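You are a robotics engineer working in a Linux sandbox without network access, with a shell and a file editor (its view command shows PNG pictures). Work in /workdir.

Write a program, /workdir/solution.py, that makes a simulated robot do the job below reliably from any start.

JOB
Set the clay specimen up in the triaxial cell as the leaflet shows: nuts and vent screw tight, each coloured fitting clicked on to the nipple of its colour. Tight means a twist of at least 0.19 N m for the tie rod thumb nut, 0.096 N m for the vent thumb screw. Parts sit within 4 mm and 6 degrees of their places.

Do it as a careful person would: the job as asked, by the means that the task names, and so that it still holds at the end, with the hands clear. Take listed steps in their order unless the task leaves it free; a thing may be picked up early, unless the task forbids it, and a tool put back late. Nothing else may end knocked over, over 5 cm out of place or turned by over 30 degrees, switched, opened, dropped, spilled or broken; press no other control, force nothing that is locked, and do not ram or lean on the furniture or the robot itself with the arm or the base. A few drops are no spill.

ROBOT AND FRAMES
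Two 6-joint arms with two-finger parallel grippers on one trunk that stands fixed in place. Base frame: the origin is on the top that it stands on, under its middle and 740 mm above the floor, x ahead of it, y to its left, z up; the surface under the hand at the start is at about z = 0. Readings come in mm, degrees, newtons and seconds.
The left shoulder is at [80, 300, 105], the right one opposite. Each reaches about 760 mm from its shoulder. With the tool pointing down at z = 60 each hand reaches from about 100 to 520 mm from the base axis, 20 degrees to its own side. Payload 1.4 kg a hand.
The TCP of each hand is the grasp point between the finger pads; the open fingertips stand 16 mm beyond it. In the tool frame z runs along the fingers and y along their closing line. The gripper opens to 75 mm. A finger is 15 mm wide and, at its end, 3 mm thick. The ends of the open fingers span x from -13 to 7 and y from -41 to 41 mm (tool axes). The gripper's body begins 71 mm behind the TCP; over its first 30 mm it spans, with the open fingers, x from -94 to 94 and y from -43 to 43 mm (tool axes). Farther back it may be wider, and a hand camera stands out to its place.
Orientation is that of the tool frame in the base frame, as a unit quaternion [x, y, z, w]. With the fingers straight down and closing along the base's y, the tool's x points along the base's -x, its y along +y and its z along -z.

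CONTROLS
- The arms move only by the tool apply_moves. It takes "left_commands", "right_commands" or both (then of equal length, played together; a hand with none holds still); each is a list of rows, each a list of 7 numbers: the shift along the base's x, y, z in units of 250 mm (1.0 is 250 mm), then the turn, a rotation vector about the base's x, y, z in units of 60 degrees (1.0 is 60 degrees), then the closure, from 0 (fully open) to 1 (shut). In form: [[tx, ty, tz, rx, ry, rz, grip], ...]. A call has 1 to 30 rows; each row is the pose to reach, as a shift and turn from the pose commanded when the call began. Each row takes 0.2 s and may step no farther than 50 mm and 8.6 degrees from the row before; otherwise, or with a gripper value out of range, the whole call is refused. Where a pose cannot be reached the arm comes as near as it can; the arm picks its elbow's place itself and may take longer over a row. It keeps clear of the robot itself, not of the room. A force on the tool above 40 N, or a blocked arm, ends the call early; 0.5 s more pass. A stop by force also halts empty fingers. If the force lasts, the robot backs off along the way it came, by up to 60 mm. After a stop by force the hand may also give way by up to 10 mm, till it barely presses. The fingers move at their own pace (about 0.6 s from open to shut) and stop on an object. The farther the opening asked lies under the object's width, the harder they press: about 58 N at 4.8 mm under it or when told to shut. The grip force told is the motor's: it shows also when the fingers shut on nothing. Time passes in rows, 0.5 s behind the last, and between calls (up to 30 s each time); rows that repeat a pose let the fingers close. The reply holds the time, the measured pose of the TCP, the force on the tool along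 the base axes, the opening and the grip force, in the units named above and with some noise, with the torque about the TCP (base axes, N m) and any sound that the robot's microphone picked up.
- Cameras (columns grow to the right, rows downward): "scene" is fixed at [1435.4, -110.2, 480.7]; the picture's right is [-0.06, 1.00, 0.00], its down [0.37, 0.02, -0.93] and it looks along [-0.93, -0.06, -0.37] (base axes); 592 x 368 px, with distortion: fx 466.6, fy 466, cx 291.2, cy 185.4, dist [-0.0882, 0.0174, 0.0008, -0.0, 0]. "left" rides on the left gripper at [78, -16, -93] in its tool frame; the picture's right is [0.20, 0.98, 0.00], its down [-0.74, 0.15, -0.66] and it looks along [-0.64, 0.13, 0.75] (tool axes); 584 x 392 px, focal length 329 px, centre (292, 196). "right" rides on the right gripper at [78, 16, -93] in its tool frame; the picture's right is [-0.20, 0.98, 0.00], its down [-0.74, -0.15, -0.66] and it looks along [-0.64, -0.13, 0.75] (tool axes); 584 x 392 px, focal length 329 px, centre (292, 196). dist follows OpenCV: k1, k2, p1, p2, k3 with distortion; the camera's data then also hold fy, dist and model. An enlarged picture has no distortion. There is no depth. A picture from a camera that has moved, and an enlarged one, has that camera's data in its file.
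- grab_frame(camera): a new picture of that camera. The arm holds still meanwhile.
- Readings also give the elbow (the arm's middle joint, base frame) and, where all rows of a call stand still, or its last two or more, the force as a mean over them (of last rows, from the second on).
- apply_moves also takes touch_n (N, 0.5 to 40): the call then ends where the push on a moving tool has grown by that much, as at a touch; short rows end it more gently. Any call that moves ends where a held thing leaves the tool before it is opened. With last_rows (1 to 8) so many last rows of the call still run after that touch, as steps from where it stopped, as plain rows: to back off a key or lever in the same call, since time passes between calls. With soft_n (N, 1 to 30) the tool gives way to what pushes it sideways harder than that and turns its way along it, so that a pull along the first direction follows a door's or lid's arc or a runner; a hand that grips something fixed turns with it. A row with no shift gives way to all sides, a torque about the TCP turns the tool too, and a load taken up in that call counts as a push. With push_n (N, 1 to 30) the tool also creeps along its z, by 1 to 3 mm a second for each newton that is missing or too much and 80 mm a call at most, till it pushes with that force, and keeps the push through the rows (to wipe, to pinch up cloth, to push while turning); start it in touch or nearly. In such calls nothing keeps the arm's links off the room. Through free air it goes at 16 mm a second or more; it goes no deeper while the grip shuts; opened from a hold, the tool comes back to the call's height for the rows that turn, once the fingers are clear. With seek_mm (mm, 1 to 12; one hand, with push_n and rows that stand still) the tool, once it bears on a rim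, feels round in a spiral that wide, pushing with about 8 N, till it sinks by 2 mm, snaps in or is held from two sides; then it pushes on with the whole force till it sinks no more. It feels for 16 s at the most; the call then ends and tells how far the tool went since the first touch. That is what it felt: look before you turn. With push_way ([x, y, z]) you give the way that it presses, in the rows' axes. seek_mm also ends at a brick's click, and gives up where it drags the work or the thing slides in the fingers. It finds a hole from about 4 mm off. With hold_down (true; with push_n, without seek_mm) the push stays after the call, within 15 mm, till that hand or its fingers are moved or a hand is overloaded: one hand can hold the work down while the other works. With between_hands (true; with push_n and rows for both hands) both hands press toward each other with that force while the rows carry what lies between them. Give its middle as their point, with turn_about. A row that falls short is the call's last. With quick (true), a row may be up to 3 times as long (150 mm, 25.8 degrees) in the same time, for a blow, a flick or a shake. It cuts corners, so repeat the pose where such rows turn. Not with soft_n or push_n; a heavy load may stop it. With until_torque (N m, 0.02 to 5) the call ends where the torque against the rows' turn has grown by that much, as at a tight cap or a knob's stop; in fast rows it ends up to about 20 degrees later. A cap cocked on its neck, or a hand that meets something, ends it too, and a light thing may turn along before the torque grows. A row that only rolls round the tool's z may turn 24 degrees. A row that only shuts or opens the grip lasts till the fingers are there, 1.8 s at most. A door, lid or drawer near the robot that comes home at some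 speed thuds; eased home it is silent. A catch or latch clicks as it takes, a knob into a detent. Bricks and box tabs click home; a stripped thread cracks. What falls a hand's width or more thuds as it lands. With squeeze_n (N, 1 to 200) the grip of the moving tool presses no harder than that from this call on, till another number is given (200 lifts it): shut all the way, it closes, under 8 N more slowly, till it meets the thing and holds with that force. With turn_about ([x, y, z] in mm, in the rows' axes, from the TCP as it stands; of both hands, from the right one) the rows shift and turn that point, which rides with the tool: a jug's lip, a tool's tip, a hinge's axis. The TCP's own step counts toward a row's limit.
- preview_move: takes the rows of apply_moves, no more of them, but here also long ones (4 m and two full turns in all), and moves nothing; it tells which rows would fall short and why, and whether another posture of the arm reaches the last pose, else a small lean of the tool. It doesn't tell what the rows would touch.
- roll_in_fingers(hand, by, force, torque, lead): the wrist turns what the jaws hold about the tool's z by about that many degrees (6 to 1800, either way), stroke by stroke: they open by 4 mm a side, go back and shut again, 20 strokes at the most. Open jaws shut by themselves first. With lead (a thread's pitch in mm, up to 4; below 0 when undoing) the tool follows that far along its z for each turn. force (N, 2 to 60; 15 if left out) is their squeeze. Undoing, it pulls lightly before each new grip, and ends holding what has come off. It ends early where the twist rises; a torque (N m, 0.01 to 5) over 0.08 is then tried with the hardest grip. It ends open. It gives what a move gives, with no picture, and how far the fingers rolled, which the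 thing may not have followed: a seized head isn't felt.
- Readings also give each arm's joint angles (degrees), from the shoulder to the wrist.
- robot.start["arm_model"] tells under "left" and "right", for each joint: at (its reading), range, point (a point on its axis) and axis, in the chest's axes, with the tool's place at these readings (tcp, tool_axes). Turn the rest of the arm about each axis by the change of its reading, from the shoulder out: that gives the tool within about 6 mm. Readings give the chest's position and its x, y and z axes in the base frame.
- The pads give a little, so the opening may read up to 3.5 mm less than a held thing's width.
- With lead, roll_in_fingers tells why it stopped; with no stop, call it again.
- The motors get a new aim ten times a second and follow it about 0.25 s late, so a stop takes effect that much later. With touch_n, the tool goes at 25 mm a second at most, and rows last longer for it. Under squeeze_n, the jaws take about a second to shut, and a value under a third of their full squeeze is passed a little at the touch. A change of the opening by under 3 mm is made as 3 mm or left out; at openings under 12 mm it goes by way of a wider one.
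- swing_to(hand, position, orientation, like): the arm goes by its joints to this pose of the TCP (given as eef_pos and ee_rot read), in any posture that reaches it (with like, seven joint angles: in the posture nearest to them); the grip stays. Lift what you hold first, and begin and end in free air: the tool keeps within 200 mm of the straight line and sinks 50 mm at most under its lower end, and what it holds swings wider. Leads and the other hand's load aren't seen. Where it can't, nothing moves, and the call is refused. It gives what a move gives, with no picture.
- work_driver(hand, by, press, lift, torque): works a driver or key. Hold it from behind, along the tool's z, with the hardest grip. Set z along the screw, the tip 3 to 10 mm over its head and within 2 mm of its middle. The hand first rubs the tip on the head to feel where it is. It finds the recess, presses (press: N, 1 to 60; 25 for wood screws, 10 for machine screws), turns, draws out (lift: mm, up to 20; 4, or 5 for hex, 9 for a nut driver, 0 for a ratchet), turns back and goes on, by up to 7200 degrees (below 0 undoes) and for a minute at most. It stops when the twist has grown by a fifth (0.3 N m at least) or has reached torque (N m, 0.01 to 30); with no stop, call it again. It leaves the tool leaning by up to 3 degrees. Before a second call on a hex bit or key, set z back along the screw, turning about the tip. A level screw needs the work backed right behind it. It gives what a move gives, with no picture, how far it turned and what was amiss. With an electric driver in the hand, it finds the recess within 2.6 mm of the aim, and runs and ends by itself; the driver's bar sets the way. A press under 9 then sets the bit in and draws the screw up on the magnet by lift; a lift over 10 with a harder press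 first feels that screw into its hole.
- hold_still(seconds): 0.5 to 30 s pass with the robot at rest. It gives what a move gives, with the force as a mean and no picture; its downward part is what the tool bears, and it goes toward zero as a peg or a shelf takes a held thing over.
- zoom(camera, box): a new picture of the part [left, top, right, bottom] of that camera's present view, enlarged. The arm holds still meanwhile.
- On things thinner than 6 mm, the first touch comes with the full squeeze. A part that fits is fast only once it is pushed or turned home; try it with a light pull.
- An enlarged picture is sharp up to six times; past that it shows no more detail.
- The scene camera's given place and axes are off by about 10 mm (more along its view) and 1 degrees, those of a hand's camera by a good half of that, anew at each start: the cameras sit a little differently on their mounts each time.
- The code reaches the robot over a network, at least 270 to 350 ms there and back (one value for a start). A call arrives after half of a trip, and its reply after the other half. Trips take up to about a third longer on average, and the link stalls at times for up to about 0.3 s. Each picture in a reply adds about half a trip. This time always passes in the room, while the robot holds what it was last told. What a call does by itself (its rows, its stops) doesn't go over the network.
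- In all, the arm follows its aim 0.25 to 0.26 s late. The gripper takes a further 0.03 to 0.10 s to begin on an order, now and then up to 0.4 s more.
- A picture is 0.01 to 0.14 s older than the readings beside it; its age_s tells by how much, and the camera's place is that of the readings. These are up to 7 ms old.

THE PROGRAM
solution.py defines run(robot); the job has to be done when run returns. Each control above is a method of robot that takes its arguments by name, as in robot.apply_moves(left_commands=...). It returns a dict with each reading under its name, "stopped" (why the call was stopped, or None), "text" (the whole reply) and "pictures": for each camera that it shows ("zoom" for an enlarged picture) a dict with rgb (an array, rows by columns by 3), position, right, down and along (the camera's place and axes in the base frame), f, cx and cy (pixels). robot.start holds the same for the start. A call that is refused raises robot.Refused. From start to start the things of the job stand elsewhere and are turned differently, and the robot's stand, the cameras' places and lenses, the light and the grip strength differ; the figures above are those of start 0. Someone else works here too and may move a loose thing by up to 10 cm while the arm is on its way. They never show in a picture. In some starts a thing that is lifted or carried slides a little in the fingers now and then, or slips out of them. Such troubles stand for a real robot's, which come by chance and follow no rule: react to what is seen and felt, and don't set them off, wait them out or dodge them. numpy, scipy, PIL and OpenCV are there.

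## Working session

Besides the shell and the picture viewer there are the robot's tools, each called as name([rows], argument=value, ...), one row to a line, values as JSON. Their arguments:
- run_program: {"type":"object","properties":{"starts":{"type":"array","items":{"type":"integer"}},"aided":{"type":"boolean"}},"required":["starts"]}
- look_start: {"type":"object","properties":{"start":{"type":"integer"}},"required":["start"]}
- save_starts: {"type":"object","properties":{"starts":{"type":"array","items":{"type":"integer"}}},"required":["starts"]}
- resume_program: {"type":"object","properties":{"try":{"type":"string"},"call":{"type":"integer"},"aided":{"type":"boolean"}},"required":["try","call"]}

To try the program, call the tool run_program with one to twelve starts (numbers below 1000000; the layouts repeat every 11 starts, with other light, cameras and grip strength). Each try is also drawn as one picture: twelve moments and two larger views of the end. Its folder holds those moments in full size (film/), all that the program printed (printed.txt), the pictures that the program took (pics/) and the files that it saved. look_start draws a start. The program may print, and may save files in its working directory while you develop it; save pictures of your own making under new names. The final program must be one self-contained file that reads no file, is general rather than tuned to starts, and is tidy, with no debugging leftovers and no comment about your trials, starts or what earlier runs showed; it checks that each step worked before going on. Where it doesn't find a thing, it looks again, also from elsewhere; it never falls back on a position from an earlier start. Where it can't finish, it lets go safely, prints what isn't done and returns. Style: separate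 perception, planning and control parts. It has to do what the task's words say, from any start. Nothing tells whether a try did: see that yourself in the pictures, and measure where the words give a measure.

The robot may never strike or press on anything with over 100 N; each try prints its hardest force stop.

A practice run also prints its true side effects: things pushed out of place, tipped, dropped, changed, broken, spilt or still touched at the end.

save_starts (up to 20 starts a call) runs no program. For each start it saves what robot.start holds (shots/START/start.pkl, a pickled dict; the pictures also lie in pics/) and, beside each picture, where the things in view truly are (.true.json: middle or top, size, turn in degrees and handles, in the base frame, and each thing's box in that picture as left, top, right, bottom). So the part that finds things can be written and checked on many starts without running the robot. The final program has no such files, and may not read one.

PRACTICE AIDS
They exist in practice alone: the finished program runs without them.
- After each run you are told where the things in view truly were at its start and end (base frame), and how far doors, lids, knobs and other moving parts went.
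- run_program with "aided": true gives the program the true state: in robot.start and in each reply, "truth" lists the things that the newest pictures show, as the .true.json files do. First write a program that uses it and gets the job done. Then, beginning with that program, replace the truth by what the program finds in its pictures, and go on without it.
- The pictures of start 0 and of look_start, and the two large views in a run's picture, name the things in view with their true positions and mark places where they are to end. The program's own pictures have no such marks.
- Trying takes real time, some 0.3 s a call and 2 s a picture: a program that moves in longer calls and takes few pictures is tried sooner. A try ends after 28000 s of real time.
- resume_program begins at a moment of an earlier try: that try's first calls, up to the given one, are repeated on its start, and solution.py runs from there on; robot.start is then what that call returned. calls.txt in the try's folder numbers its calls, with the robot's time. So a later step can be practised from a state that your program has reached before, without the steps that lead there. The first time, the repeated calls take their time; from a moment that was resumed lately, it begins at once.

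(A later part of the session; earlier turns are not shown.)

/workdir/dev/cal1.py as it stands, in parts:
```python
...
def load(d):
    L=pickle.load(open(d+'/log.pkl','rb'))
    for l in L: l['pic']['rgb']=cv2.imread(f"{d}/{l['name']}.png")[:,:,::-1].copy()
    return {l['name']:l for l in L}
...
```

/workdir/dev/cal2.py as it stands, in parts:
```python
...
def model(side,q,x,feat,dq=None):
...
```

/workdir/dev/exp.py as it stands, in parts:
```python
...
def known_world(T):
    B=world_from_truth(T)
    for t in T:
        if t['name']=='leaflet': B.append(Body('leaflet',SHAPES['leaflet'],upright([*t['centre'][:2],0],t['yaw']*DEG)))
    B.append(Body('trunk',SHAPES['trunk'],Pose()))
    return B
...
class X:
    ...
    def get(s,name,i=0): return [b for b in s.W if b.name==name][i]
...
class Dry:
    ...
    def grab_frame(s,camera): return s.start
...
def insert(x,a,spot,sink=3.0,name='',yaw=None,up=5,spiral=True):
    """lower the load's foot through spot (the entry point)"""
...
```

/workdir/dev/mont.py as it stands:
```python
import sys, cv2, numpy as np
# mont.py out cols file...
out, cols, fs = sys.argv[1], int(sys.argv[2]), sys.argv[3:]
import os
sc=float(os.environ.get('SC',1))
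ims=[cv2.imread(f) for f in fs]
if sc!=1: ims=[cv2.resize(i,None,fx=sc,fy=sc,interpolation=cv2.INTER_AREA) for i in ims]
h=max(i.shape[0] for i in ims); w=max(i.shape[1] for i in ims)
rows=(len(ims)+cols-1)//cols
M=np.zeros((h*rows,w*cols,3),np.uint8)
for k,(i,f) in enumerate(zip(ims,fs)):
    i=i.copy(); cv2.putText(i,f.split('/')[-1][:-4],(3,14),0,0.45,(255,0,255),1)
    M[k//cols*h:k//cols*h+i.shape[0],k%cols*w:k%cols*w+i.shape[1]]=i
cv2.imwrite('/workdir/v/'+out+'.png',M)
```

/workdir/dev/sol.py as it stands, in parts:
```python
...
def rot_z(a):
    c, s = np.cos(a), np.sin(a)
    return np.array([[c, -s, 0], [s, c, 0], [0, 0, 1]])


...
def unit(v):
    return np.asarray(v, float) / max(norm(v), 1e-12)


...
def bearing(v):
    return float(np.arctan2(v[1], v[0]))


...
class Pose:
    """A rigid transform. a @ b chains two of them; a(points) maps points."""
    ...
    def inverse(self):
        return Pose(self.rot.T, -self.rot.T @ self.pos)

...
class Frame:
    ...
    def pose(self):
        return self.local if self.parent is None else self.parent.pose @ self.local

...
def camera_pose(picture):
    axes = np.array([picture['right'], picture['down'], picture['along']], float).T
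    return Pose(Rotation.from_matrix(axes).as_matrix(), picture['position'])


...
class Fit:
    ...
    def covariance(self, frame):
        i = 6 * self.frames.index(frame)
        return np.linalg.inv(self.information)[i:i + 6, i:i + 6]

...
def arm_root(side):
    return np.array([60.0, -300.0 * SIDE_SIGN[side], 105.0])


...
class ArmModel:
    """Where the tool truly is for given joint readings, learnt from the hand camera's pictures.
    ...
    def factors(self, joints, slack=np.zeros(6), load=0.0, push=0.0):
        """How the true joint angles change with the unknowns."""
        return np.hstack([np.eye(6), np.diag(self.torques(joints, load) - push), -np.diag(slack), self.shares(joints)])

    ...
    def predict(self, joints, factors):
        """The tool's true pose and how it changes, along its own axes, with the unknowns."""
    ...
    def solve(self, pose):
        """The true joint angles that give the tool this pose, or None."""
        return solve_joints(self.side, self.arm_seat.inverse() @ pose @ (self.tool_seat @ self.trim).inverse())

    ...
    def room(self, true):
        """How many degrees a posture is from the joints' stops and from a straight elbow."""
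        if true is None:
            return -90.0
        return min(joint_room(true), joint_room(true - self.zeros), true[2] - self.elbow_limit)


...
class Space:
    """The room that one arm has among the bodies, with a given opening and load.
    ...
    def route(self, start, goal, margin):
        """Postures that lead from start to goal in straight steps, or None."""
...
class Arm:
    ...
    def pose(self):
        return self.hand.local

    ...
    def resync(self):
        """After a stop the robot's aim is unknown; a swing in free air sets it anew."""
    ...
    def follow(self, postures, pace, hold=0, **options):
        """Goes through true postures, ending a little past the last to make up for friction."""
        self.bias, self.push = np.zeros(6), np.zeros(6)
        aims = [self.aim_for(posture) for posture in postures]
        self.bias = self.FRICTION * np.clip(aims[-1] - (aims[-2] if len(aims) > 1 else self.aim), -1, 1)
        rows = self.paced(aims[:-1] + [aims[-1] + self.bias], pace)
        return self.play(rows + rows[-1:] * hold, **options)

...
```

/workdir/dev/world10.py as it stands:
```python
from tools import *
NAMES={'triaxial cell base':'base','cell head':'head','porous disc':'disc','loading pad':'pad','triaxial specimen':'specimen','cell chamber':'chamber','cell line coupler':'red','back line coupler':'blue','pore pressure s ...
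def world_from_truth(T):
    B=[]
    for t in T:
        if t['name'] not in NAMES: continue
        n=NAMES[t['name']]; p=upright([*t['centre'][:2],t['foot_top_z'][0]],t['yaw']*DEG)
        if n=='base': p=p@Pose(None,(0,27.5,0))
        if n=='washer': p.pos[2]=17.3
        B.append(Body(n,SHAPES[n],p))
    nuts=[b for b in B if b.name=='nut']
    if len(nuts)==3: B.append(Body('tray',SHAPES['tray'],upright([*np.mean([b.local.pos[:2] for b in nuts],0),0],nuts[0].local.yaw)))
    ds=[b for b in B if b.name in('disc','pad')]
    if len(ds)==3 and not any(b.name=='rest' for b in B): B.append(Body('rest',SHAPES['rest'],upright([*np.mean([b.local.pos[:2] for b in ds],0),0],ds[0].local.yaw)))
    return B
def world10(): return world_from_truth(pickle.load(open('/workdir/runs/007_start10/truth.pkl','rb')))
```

View /workdir/v/a.png

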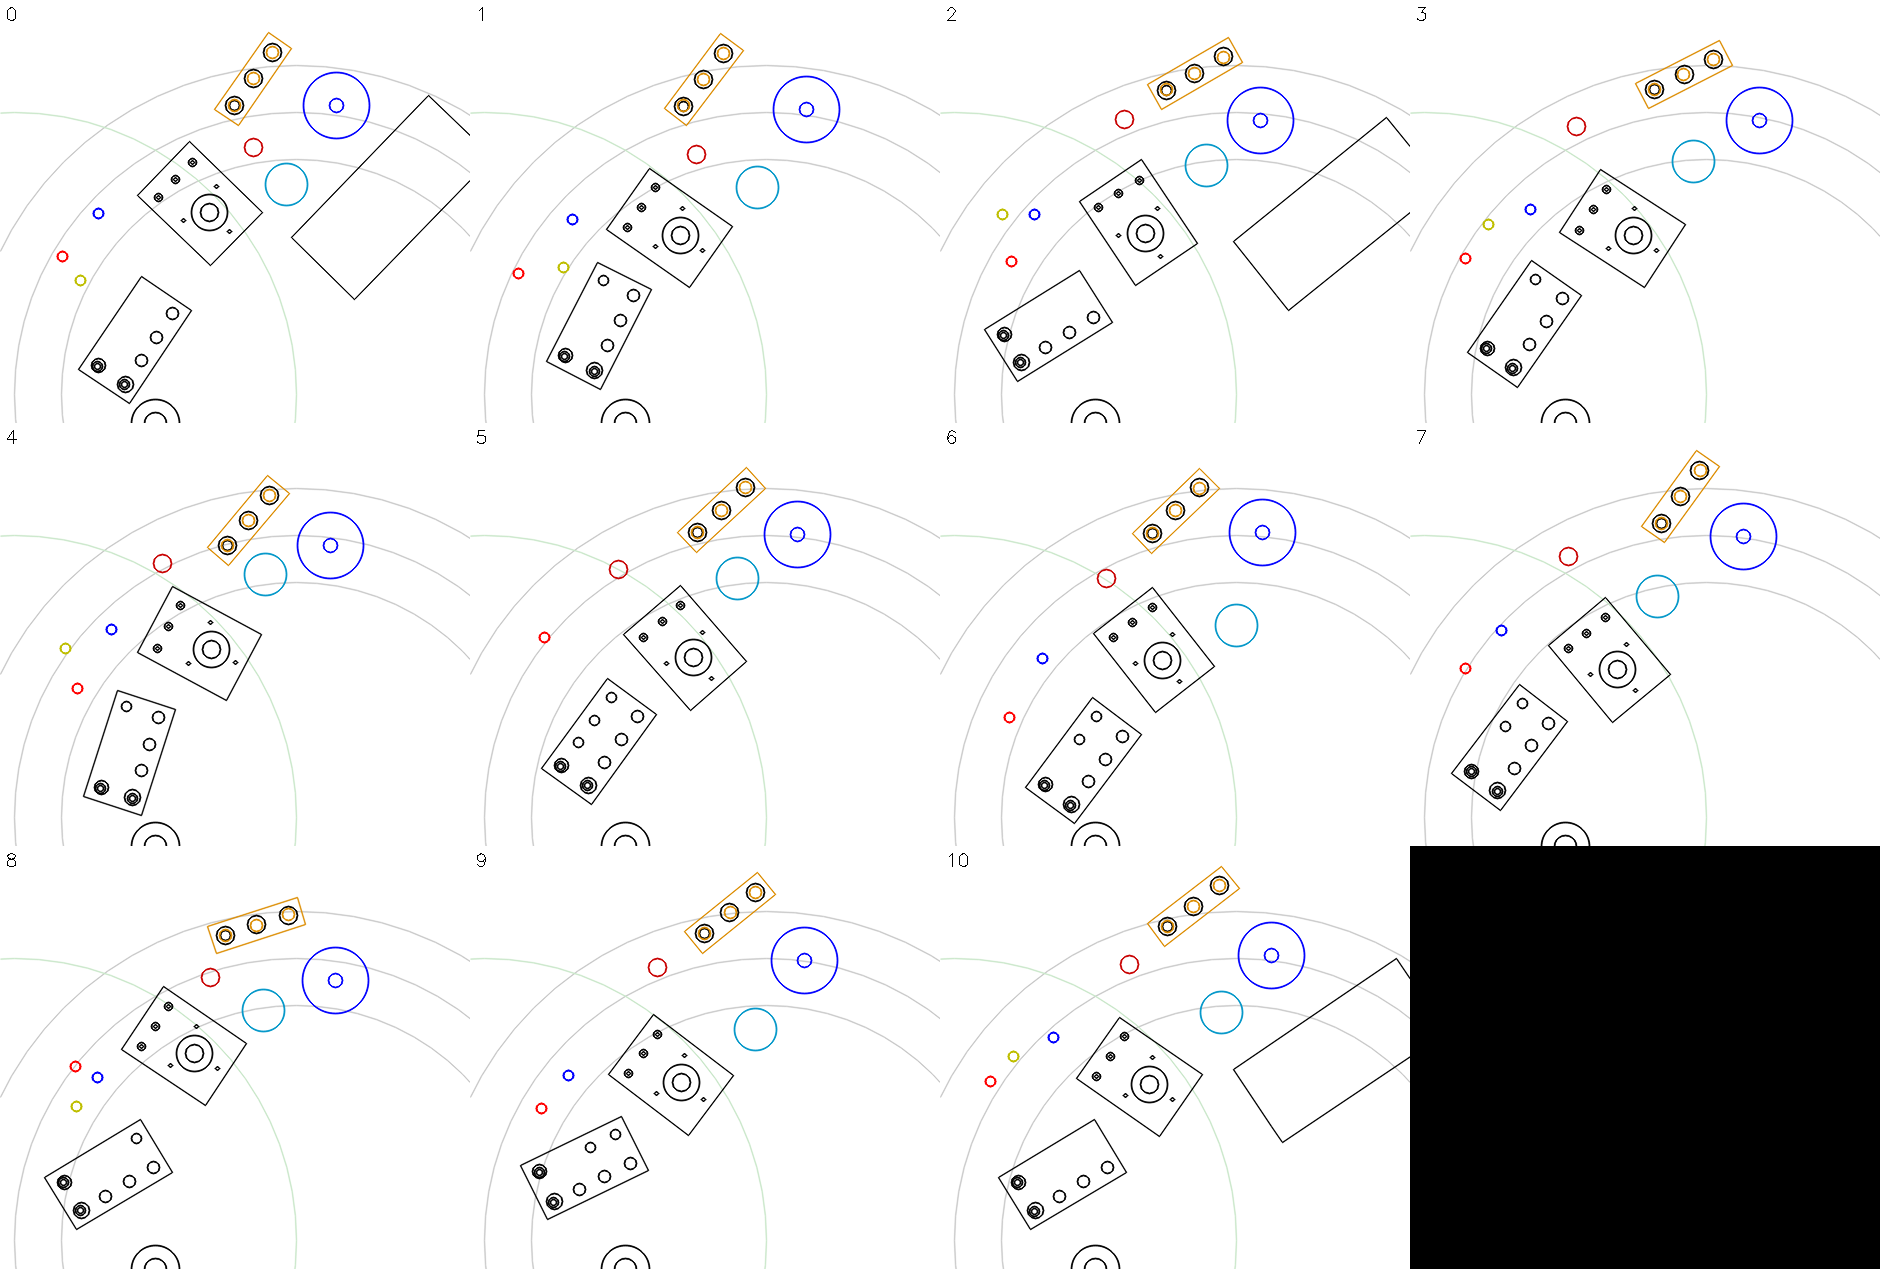

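```bash
cd /workdir; python3 dev/top.py; python3 dev/mont.py m 3 shots/{0,1,2,3,4,5,6,8,9}/pics/000_scene.png
```

```text
0 yaw 145 radial 8 pad,disc,disc [628, 678, 731] corners near/far 586 631 far end 755 spec 535 head 622 cham 448
1 yaw 143 radial 11 pad,disc,disc [639, 684, 732] corners near/far 597 646 far end 754 spec 533 head 612 cham 441
2 yaw 120 radial 7 pad,disc,disc [665, 689, 719] corners near/far 628 686 far end 734 spec 632 head 586 cham 491
3 yaw 117 radial 4 pad,disc,disc [659, 683, 713] corners near/far 621 679 far end 728 spec 634 head 595 cham 497
4 yaw 140 radial 9 pad,disc,disc [597, 641, 688] corners near/far 555 605 far end 710 spec 612 head 585 cham 522
5 yaw 133 radial 8 pad,disc,disc [624, 661, 703] corners near/far 583 637 far end 723 spec 616 head 607 cham 513
6 yaw 134 radial 11 pad,disc,disc [630, 665, 706] corners near/far 590 644 far end 725 spec 579 head 610 cham 410
7 yaw 144 radial 5 pad,disc,disc [634, 685, 740] corners near/far 591 635 far end 764 spec 628 head 604 cham 481
8 yaw 108 radial 7 pad,disc,disc [667, 677, 694] corners near/far 635 695 far end 703 spec 590 head 560 cham 496
9 yaw 129 radial 6 pad,disc,disc [667, 702, 742] corners near/far 627 681 far end 761 spec 625 head 601 cham 450
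10 yaw 128 radial 7 pad,disc,disc [685, 718, 756] corners near/far 645 700 far end 774 spec 630 head 613 cham 486
```

View /workdir/v/m.png

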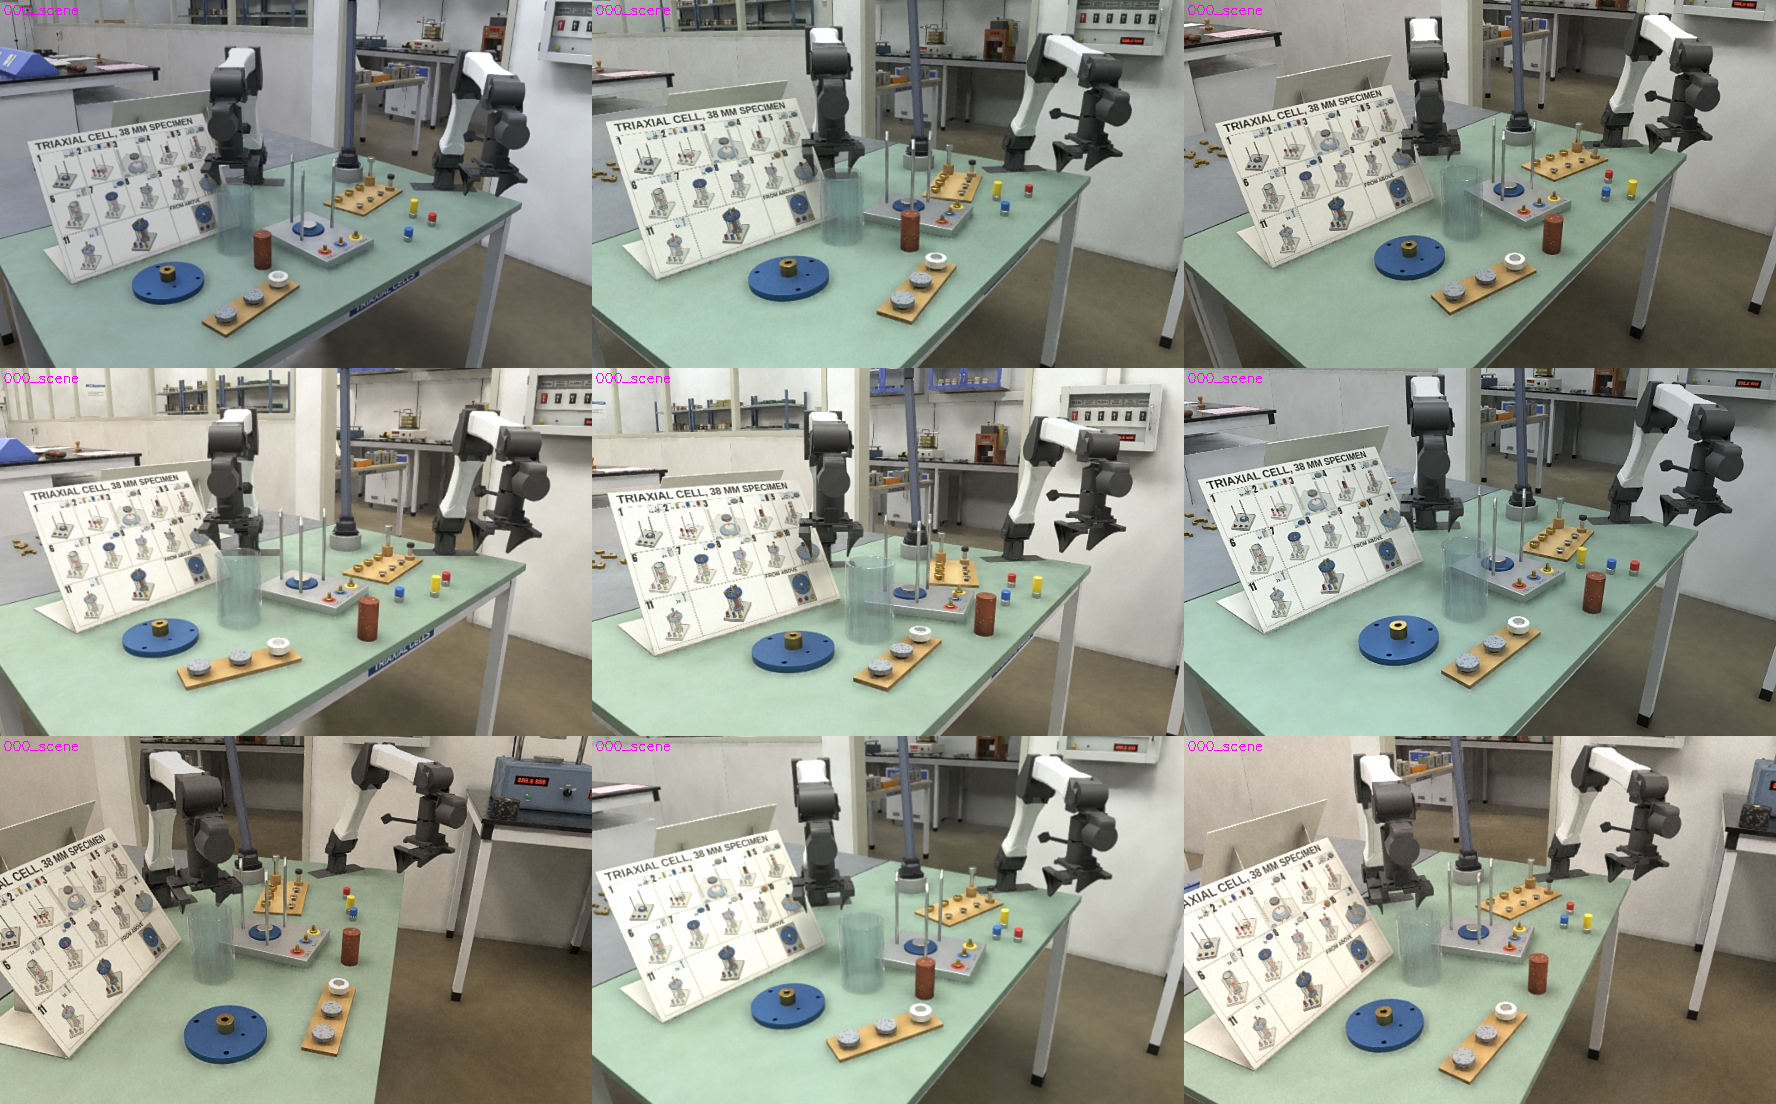

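```bash
cd /workdir; cat > solution.py <<'EOF'
import sys,time; sys.path.insert(0,'/workdir/dev')
from exp import *
def run(robot):
    t0=time.time(); T={}; log=dict(start={k:v for k,v in robot.start.items() if k!='truth'},tiles=[],poses=[])
    def tr(r):
        t=r.get('truth') or []; t=t['things'] if isinstance(t,dict) else t
        for u in t: T[(u['name'],tuple(u['centre']))]=u
    tr(robot.start)
    for top in (60,160,245):
        for left in (0,131,263,394):
            r=robot.zoom(camera='scene',box=[left,top,left+198,top+123]); tr(r); log['tiles'].append(r['pictures']['zoom'])
    log['truth']=list(T.values()); W=known_world(log['truth']); print([b.name for b in W]); base=[b for b in W if b.name=='base'][0]
    sc=robot.start['pictures']['scene']; cam=camera_pose(sc)
    def zoom(P,half):
        d=cam.inverse()(P); x=d[:2]/d[2]; r2=x@x; u,v=x*(1+sc['dist'][0]*r2)*sc['f']+(sc['cx'],sc['cy']); h=sc['f']*half/d[2]
        u=np.clip(u,h,592-h); v=np.clip(v,h*.62,368-h*.62)
        return robot.zoom(camera='scene',box=[u-h,v-h*.62,u+h,v+h*.62])['pictures']['zoom']
    arms={s:Arm(robot,s) for s in SIDE_SIGN}
    log['hands']={s:zoom(a.pose((-20,0,-30)),150) for s,a in arms.items()}
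    log['trunk']=zoom(np.array([0,0,80.]),200)
    for side,a in arms.items():
        sp=Space(a.model,W,75); home=a.posture; C=base.pose((0,-20,50)); rad=bearing(C-arm_root(side))/DEG; cands=[]
        for daz in (-50,-25,0,25,50):
          for tilt in (0,12,24,36):
            for roll in (-35,0,35):
              for dist in (260,340):
                R=aim(rad+daz,tilt)@rot_z(roll*DEG); M=a.camera.local; look=R@M.rot@unit([0,-.25,1])
                P=Pose(R,C-dist*look-R@M.pos); q=a.model.solve(P)
                if a.model.room(q)>12 and sp.gap(q,45)>40 and SIDE_SIGN[side]*P.pos[1]<150: cands.append(q)
        print(side,len(cands)); cov=a.model.covariance.copy()
        for k in range(6):
            S=[a.model.predict(q,a.model.factors(q))[1] for q in cands]
            i=int(np.argmax([np.linalg.slogdet(s@cov@s.T+ArmModel.SCATTER)[1] for s in S])); s=S[i]
            cov=cov-cov@s.T@np.linalg.solve(s@cov@s.T+ArmModel.SCATTER,s@cov); q=cands.pop(i)
            r=sp.route(a.posture,q,35)
            if r is None: continue
            a.resync(); a.follow(r,40,hold=2); print(k,q.round(),len(r),a.stopped)
            p=robot.grab_frame(camera=side)['pictures'][side]
            log['poses'].append(dict(side=side,joints=a.joints,slack=a.slack,opening=a.opening,pic=p,zoom=zoom(a.pose((-20,0,-30)),150)))
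        if side=='left':
            q=a.model.solve(Pose(aim(40,10),(260,440,170))); a.follow(sp.route(a.posture,q,30),40)
    def pack(o):
        if isinstance(o,dict): return {k:(cv2.imencode('.png',v)[1] if k=='rgb' else pack(v)) for k,v in o.items()}
        return [pack(v) for v in o] if isinstance(o,list) else o
    pickle.dump(pack(log),open('survey.pkl','wb')); print('real',time.time()-t0,'cpu',time.process_time(),t0)
EOF
python3 - <<'EOF'
import pickle
s=pickle.load(open('/workdir/shots/3/start.pkl','rb')); print({k:v for k,v in s['pictures']['scene'].items() if k!='rgb'}); print(s.keys())
EOF
```

```text
{'position': array([1407.8, -157.3,  396.8]), 'right': array([-0.0099,  1.    ,  0.    ]), 'down': array([ 0.2882,  0.0029, -0.9576]), 'along': array([-0.9575, -0.0095, -0.2882]), 'f': 466.6, 'cx': 291.2, 'cy': 185.4, 'fy': 466.0, 'dist': array([-0.0882,  0.0174,  0.0008, -0.    ,  0.    ]), 'model': 'radial', 'age_s': 0.056}
dict_keys(['stopped', 'text', 'clock', 'left_eef_pos', 'left_ee_rot', 'left_ft_force', 'left_ft_torque', 'left_gripper_width', 'left_gripper_force', 'left_joint angles', 'left_elbow', 'right_eef_pos', 'right_ee_rot', 'right_ft_force', 'right_ft_torque', 'right_gripper_width', 'right_gripper_force', 'right_joint angles', 'right_elbow', 'chest position', 'chest axes', 'pictures', 'arm_model'])
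```

run_program(starts=[11,12,13], aided=true)

```text
start 11: the program ran to its end; ended at 66 s after 54 calls; force stops 0; side effects: none; picture: runs/060_start11/film.png
truly, at the start (base frame, mm): triaxial cell base middle [466.0, -96.0, 99.0], turned 136.0 degrees; porous disc middle [789.0, -250.0, 20.0], turned 145.0 degrees; porous disc middle [732.0, -209.0, 20.0], turned 145.0 degrees; triaxial specimen middle [587.0, -209.0, 38.0], turned 117.0 degrees; loading pad middle [675.0, -169.0, 24.0], turned 145.0 degrees; cell chamber middle [508.0, -280.0, 71.0], turned 135.0 degrees; cell head middle [676.0, -386.0, 18.0], turned 129.0 degrees; tie rod washer middle [271.0, 20.0, 19.0], turned 146.0 degrees; loading ram middle [81.0, 65.0, 53.0], turned 146.0 degrees; tie rod thumb nut middle [232.0, -38.0, 16.0], turned 146.0 degrees; tie rod thumb nut middle [182.0, -4.0, 16.0], turned 146.0 degrees; tie rod thumb nut middle [133.0, 30.0, 16.0], turned 146.0 degrees; vent thumb screw middle [121.0, 123.0, 35.0], turned 146.0 degrees; cell line coupler middle [354.0, 198.0, 17.0], turned 131.0 degrees; back line coupler middle [445.0, 121.0, 17.0], turned 154.0 degrees; pore pressure sensor middle [304.0, 159.0, 25.0], turned 124.0 degrees
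truly, at the end (base frame, mm): triaxial cell base middle [466.0, -96.0, 99.0], turned 136.0 degrees; porous disc middle [789.0, -250.0, 20.0], turned 145.0 degrees; porous disc middle [732.0, -209.0, 20.0], turned 145.0 degrees; triaxial specimen middle [587.0, -209.0, 38.0], turned 117.0 degrees; loading pad middle [675.0, -169.0, 24.0], turned 145.0 degrees; cell chamber middle [508.0, -280.0, 71.0], turned 135.0 degrees; cell head middle [676.0, -386.0, 18.0], turned 129.0 degrees; tie rod washer middle [271.0, 20.0, 19.0], turned 146.0 degrees; loading ram middle [81.0, 65.0, 53.0], turned 146.0 degrees; tie rod thumb nut middle [232.0, -38.0, 16.0], turned 146.0 degrees; tie rod thumb nut middle [182.0, -4.0, 16.0], turned 146.0 degrees; tie rod thumb nut middle [133.0, 30.0, 16.0], turned 146.0 degrees; vent thumb screw middle [121.0, 123.0, 35.0], turned 146.0 degrees; cell line coupler middle [354.0, 198.0, 17.0], turned 131.0 degrees; back line coupler middle [445.0, 121.0, 17.0], turned 154.0 degrees; pore pressure sensor middle [304.0, 159.0, 25.0], turned 124.0 degrees
['base', 'disc', 'disc', 'specimen', 'pad', 'chamber', 'head', 'washer', 'ram', 'nut', 'nut', 'nut', 'vent screw', 'red', 'blue', 'yellow', 'washer', 'washer', 'tray', 'rest', 'trunk']
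left 10
0 [ 44.  23.  57.  76.  90. -36.] 2 None
1 [ 64.  20.  71.  62. 114.  73.] 2 None
2 [ 28.  13.  83.  57.  67. -72.] 2 None
3 [33. 10. 84. 56. 69.  4.] 2 None
4 [ 61.  11.  84.  56. 113.   1.] 2 None
5 [50.  5. 90. 49. 93. 39.] 2 None
right 13
0 [32. -1. 85. 72. 92. 40.] 4 None
1 [  1. -11. 106.  60.  63. -80.] 2 None
2 [ 53.  -5.  98.  62. 117.  81.] 2 None
3 [ 51. -13. 107.  60. 117.   8.] 2 None
4 [  8. -15. 107.  60.  66.  -2.] 2 None
5 [ 14.   0.  84.  76.  76. -35.] 2 None
real 52.3496835231781 cpu 1.663607674 1798539760.215714

start 12: the program ran to its end; ended at 73 s after 54 calls; force stops 0; side effects: none; picture: runs/060_start12/film.png
truly, at the start (base frame, mm): triaxial cell base middle [415.0, -95.0, 99.0], turned 145.0 degrees; porous disc middle [787.0, -209.0, 20.0], turned 143.0 degrees; porous disc middle [731.0, -167.0, 20.0], turned 143.0 degrees; triaxial specimen middle [572.0, -151.0, 38.0], turned 125.0 degrees; loading pad middle [674.0, -125.0, 24.0], turned 143.0 degrees; cell chamber middle [501.0, -281.0, 71.0], turned 145.0 degrees; cell head middle [666.0, -387.0, 18.0], turned 167.0 degrees; loading ram middle [110.0, 66.0, 53.0], turned 153.0 degrees; tie rod thumb nut middle [272.0, -17.0, 16.0], turned 153.0 degrees; tie rod thumb nut middle [219.0, 10.0, 16.0], turned 153.0 degrees; tie rod thumb nut middle [165.0, 38.0, 16.0], turned 153.0 degrees; vent thumb screw middle [142.0, 128.0, 35.0], turned 153.0 degrees; cell line coupler middle [318.0, 226.0, 17.0], turned 124.0 degrees; back line coupler middle [432.0, 111.0, 17.0], turned 152.0 degrees; pore pressure sensor middle [330.0, 132.0, 25.0], turned 168.0 degrees; leaflet middle [441.0, -508.0, 133.0], turned 126.0 degrees
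truly, at the end (base frame, mm): triaxial cell base middle [415.0, -95.0, 99.0], turned 145.0 degrees; porous disc middle [787.0, -209.0, 20.0], turned 143.0 degrees; porous disc middle [731.0, -167.0, 20.0], turned 143.0 degrees; triaxial specimen middle [572.0, -151.0, 38.0], turned 125.0 degrees; loading pad middle [674.0, -125.0, 24.0], turned 143.0 degrees; cell chamber middle [501.0, -281.0, 71.0], turned 145.0 degrees; cell head middle [666.0, -387.0, 18.0], turned 167.0 degrees; tie rod washer middle [304.0, 45.0, 19.0], turned 153.0 degrees; tie rod washer middle [251.0, 73.0, 19.0], turned 153.0 degrees; loading ram middle [110.0, 66.0, 53.0], turned 153.0 degrees; tie rod thumb nut middle [272.0, -17.0, 16.0], turned 153.0 degrees; tie rod thumb nut middle [219.0, 10.0, 16.0], turned 153.0 degrees; tie rod thumb nut middle [165.0, 38.0, 16.0], turned 153.0 degrees; vent thumb screw middle [142.0, 128.0, 35.0], turned 153.0 degrees; cell line coupler middle [318.0, 226.0, 17.0], turned 124.0 degrees; back line coupler middle [432.0, 111.0, 17.0], turned 152.0 degrees
['base', 'disc', 'disc', 'specimen', 'pad', 'chamber', 'head', 'ram', 'nut', 'nut', 'nut', 'vent screw', 'red', 'blue', 'yellow', 'washer', 'washer', 'washer', 'tray', 'rest', 'leaflet', 'trunk']
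left 14
0 [ 32.  34.  59.  71.  57. -63.] 2 None
1 [ 69.  12.  81.  60. 115.  74.] 3 None
2 [ 67.   4.  92.  56. 114.   2.] 2 None
3 [ 30.   5.  91.  56.  66. -73.] 2 None
4 [53. 19. 61. 76. 92. 39.] 2 None
5 [ 31.  33.  62.  70.  57. -98.] 2 None
right 6
0 [ 37. -10.  93.  73.  93.  41.] 4 None
1 [ 61. -12. 104.  66. 119.  86.] 2 None
2 [ 28. -14.  98.  73.  90. -36.] 2 None
3 [ 61. -16. 109.  66. 120.  51.] 2 None
4 [ 39. -30. 117.  57.  96.  43.] 2 None
5 [ 33. -14.  97.  73.  92.   3.] 2 None
real 56.8530375957489 cpu 2.01724228 1798539760.5430238

start 13: the program ran to its end; ended at 68 s after 54 calls; force stops 0; side effects: none; picture: runs/060_start13/film.png
truly, at the start (base frame, mm): triaxial cell base middle [426.0, -92.0, 99.0], turned 124.0 degrees; porous disc middle [779.0, -273.0, 20.0], turned 120.0 degrees; porous disc middle [744.0, -212.0, 20.0], turned 120.0 degrees; triaxial specimen middle [645.0, -62.0, 38.0], turned 151.0 degrees; loading pad middle [708.0, -152.0, 24.0], turned 120.0 degrees; cell chamber middle [547.0, -238.0, 71.0], turned 146.0 degrees; cell head middle [644.0, -351.0, 18.0], turned 137.0 degrees; loading ram middle [128.0, 158.0, 53.0], turned 122.0 degrees; tie rod thumb nut middle [225.0, 4.0, 16.0], turned 122.0 degrees; tie rod thumb nut middle [193.0, 54.0, 16.0], turned 122.0 degrees; tie rod thumb nut middle [161.0, 105.0, 16.0], turned 122.0 degrees; vent thumb screw middle [187.0, 195.0, 35.0], turned 122.0 degrees; cell line coupler middle [343.0, 177.0, 17.0], turned 109.0 degrees; back line coupler middle [444.0, 130.0, 17.0], turned 118.0 degrees; pore pressure sensor middle [444.0, 197.0, 25.0], turned 135.0 degrees; leaflet middle [446.0, -515.0, 133.0], turned 129.0 degrees
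truly, at the end (base frame, mm): triaxial cell base middle [426.0, -92.0, 99.0], turned 124.0 degrees; porous disc middle [779.0, -273.0, 20.0], turned 120.0 degrees; porous disc middle [744.0, -212.0, 20.0], turned 120.0 degrees; triaxial specimen middle [645.0, -62.0, 38.0], turned 151.0 degrees; loading pad middle [708.0, -152.0, 24.0], turned 120.0 degrees; cell chamber middle [547.0, -238.0, 71.0], turned 146.0 degrees; cell head middle [644.0, -351.0, 18.0], turned 137.0 degrees; loading ram middle [128.0, 158.0, 53.0], turned 122.0 degrees; tie rod thumb nut middle [225.0, 4.0, 16.0], turned 122.0 degrees; tie rod thumb nut middle [193.0, 54.0, 16.0], turned 122.0 degrees; tie rod thumb nut middle [161.0, 105.0, 16.0], turned 122.0 degrees; vent thumb screw middle [187.0, 195.0, 35.0], turned 122.0 degrees; cell line coupler middle [343.0, 177.0, 17.0], turned 109.0 degrees; back line coupler middle [444.0, 130.0, 17.0], turned 118.0 degrees; pore pressure sensor middle [444.0, 197.0, 25.0], turned 135.0 degrees; fittings rack middle [207.0, 99.0, 19.0], turned 122.0 degrees
['base', 'disc', 'disc', 'specimen', 'pad', 'chamber', 'head', 'ram', 'nut', 'nut', 'nut', 'vent screw', 'red', 'blue', 'yellow', 'washer', 'washer', 'washer', 'tray', 'rest', 'leaflet', 'trunk']
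left 11
0 [50. 15. 67. 73. 91.  2.] 2 None
1 [ 29.   6.  90.  56.  66. -73.] 2 None
2 [ 68.  12.  80.  60. 115.  74.] 2 None
3 [ 66.   4.  92.  56. 114.   2.] 2 None
4 [35.  3. 91. 56. 69.  3.] 2 None
5 [ 47.  14.  69.  73.  90. -36.] 2 None
right 8
0 [36. -8. 91. 73. 93. 41.] 4 None
1 [  4. -20. 112.  64.  63. -45.] 3 None
2 [ 60. -10. 103.  65. 119.  84.] 3 None
3 [ 28. -12.  96.  72.  90. -36.] 2 None
4 [ 60. -15. 108.  64. 119.  50.] 2 None
5 [  9. -21. 111.  63.  65.  -5.] 3 None
real 54.51805520057678 cpu 2.504711263 1798539760.1442409
```

```bash
cd /workdir; tail -n 1 runs/060*/printed.txt
```

```text
==> runs/060_start11/printed.txt <==
real 52.3496835231781 cpu 1.663607674 1798539760.215714

==> runs/060_start12/printed.txt <==
real 56.8530375957489 cpu 2.01724228 1798539760.5430238

==> runs/060_start13/printed.txt <==
real 54.51805520057678 cpu 2.504711263 1798539760.1442409
```

```bash
cd /workdir; ls; ls dev src runs | head -150; wc -l src/* dev/*.py
```

```text
dev
pics
runs
shots
solution.py
src
start0
v
dev:
__pycache__
blk.py
build.py
cal1.py
cal10.pkl
cal2.py
cal21.pkl
cal3.py
cal4.py
cal5.py
dims.pkl
dims.py
dims2.py
dry.py
exp.py
far22.pkl
feas.py
fing0.py
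fing1.py
fing2.py
gen_poses.py
gripviews.pkl
gv.py
kin0.py
known10.pkl
known21.pkl
lag2.py
lag3.py
lag4.py
lagplot.py
lib.py
mont.py
p1.py
p2.py
poses.pkl
q1.py
q2.py
q3.py
q4.py
q5.py
q6.py
q7.py
q8.py
q9.py
reach.py
show.py
sol.py
t_model.py
t_model2.py
tools.py
top.py
world10.py

runs:
002_start10
003_start10
004_start10
005_start10
006_start10
007_start10
008_start10
008_start21
009_start10
009_start21
010_start10
011_start10
012_start10
013_start10
014_start10
015_start10
016_start10
017_start10
018_start10
019_start10
020_start10
021_start10
022_start10
023_start10
024_start10
025_start10
026_start10
027_start10
028_start10
029_start10
030_start10
031_start10
032_start10
033_start10
034_start10
035_start10
036_start10
037_start10
038_start10
039_start10
040_start10
041_start10
042_start10
043_start10
044_start10
045_start10
046_start10
047_start10
048_start10
049_start10
050_start10
051_start10
052_start10
053_start10
054_start10
055_start10
056_start10
057_start10
058_start10
059_start10
060_start11
060_start12
060_start13

src:
a_geometry.py
b_parts.py
c_consts.py
d_fit.py
e_kin.py
f_hand.py
g_plan.py
h_arm.py
   277 src/a_geometry.py
    84 src/b_parts.py
     5 src/c_consts.py
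   244 src/d_fit.py
    84 src/e_kin.py
   134 src/f_hand.py
   100 src/g_plan.py
   177 src/h_arm.py
     9 dev/blk.py
     5 dev/build.py
    30 dev/cal1.py
    47 dev/cal2.py
    42 dev/cal3.py
    32 dev/cal4.py
    12 dev/cal5.py
    56 dev/dims.py
    56 dev/dims2.py
     4 dev/dry.py
   296 dev/exp.py
    28 dev/feas.py
    10 dev/fing0.py
    53 dev/fing1.py
    16 dev/fing2.py
    30 dev/gen_poses.py
    10 dev/gv.py
    18 dev/kin0.py
     9 dev/lag2.py
    13 dev/lag3.py
    12 dev/lag4.py
    14 dev/lagplot.py
    83 dev/lib.py
    14 dev/mont.py
    12 dev/p1.py
    24 dev/p2.py
    22 dev/q1.py
    18 dev/q2.py
     5 dev/q3.py
     5 dev/q4.py
    15 dev/q5.py
    12 dev/q6.py
    19 dev/q7.py
    10 dev/q8.py
     9 dev/q9.py
     8 dev/reach.py
    13 dev/show.py
  1105 dev/sol.py
    33 dev/t_model.py
    27 dev/t_model2.py
    42 dev/tools.py
    21 dev/top.py
    16 dev/world10.py
  3420 total
```

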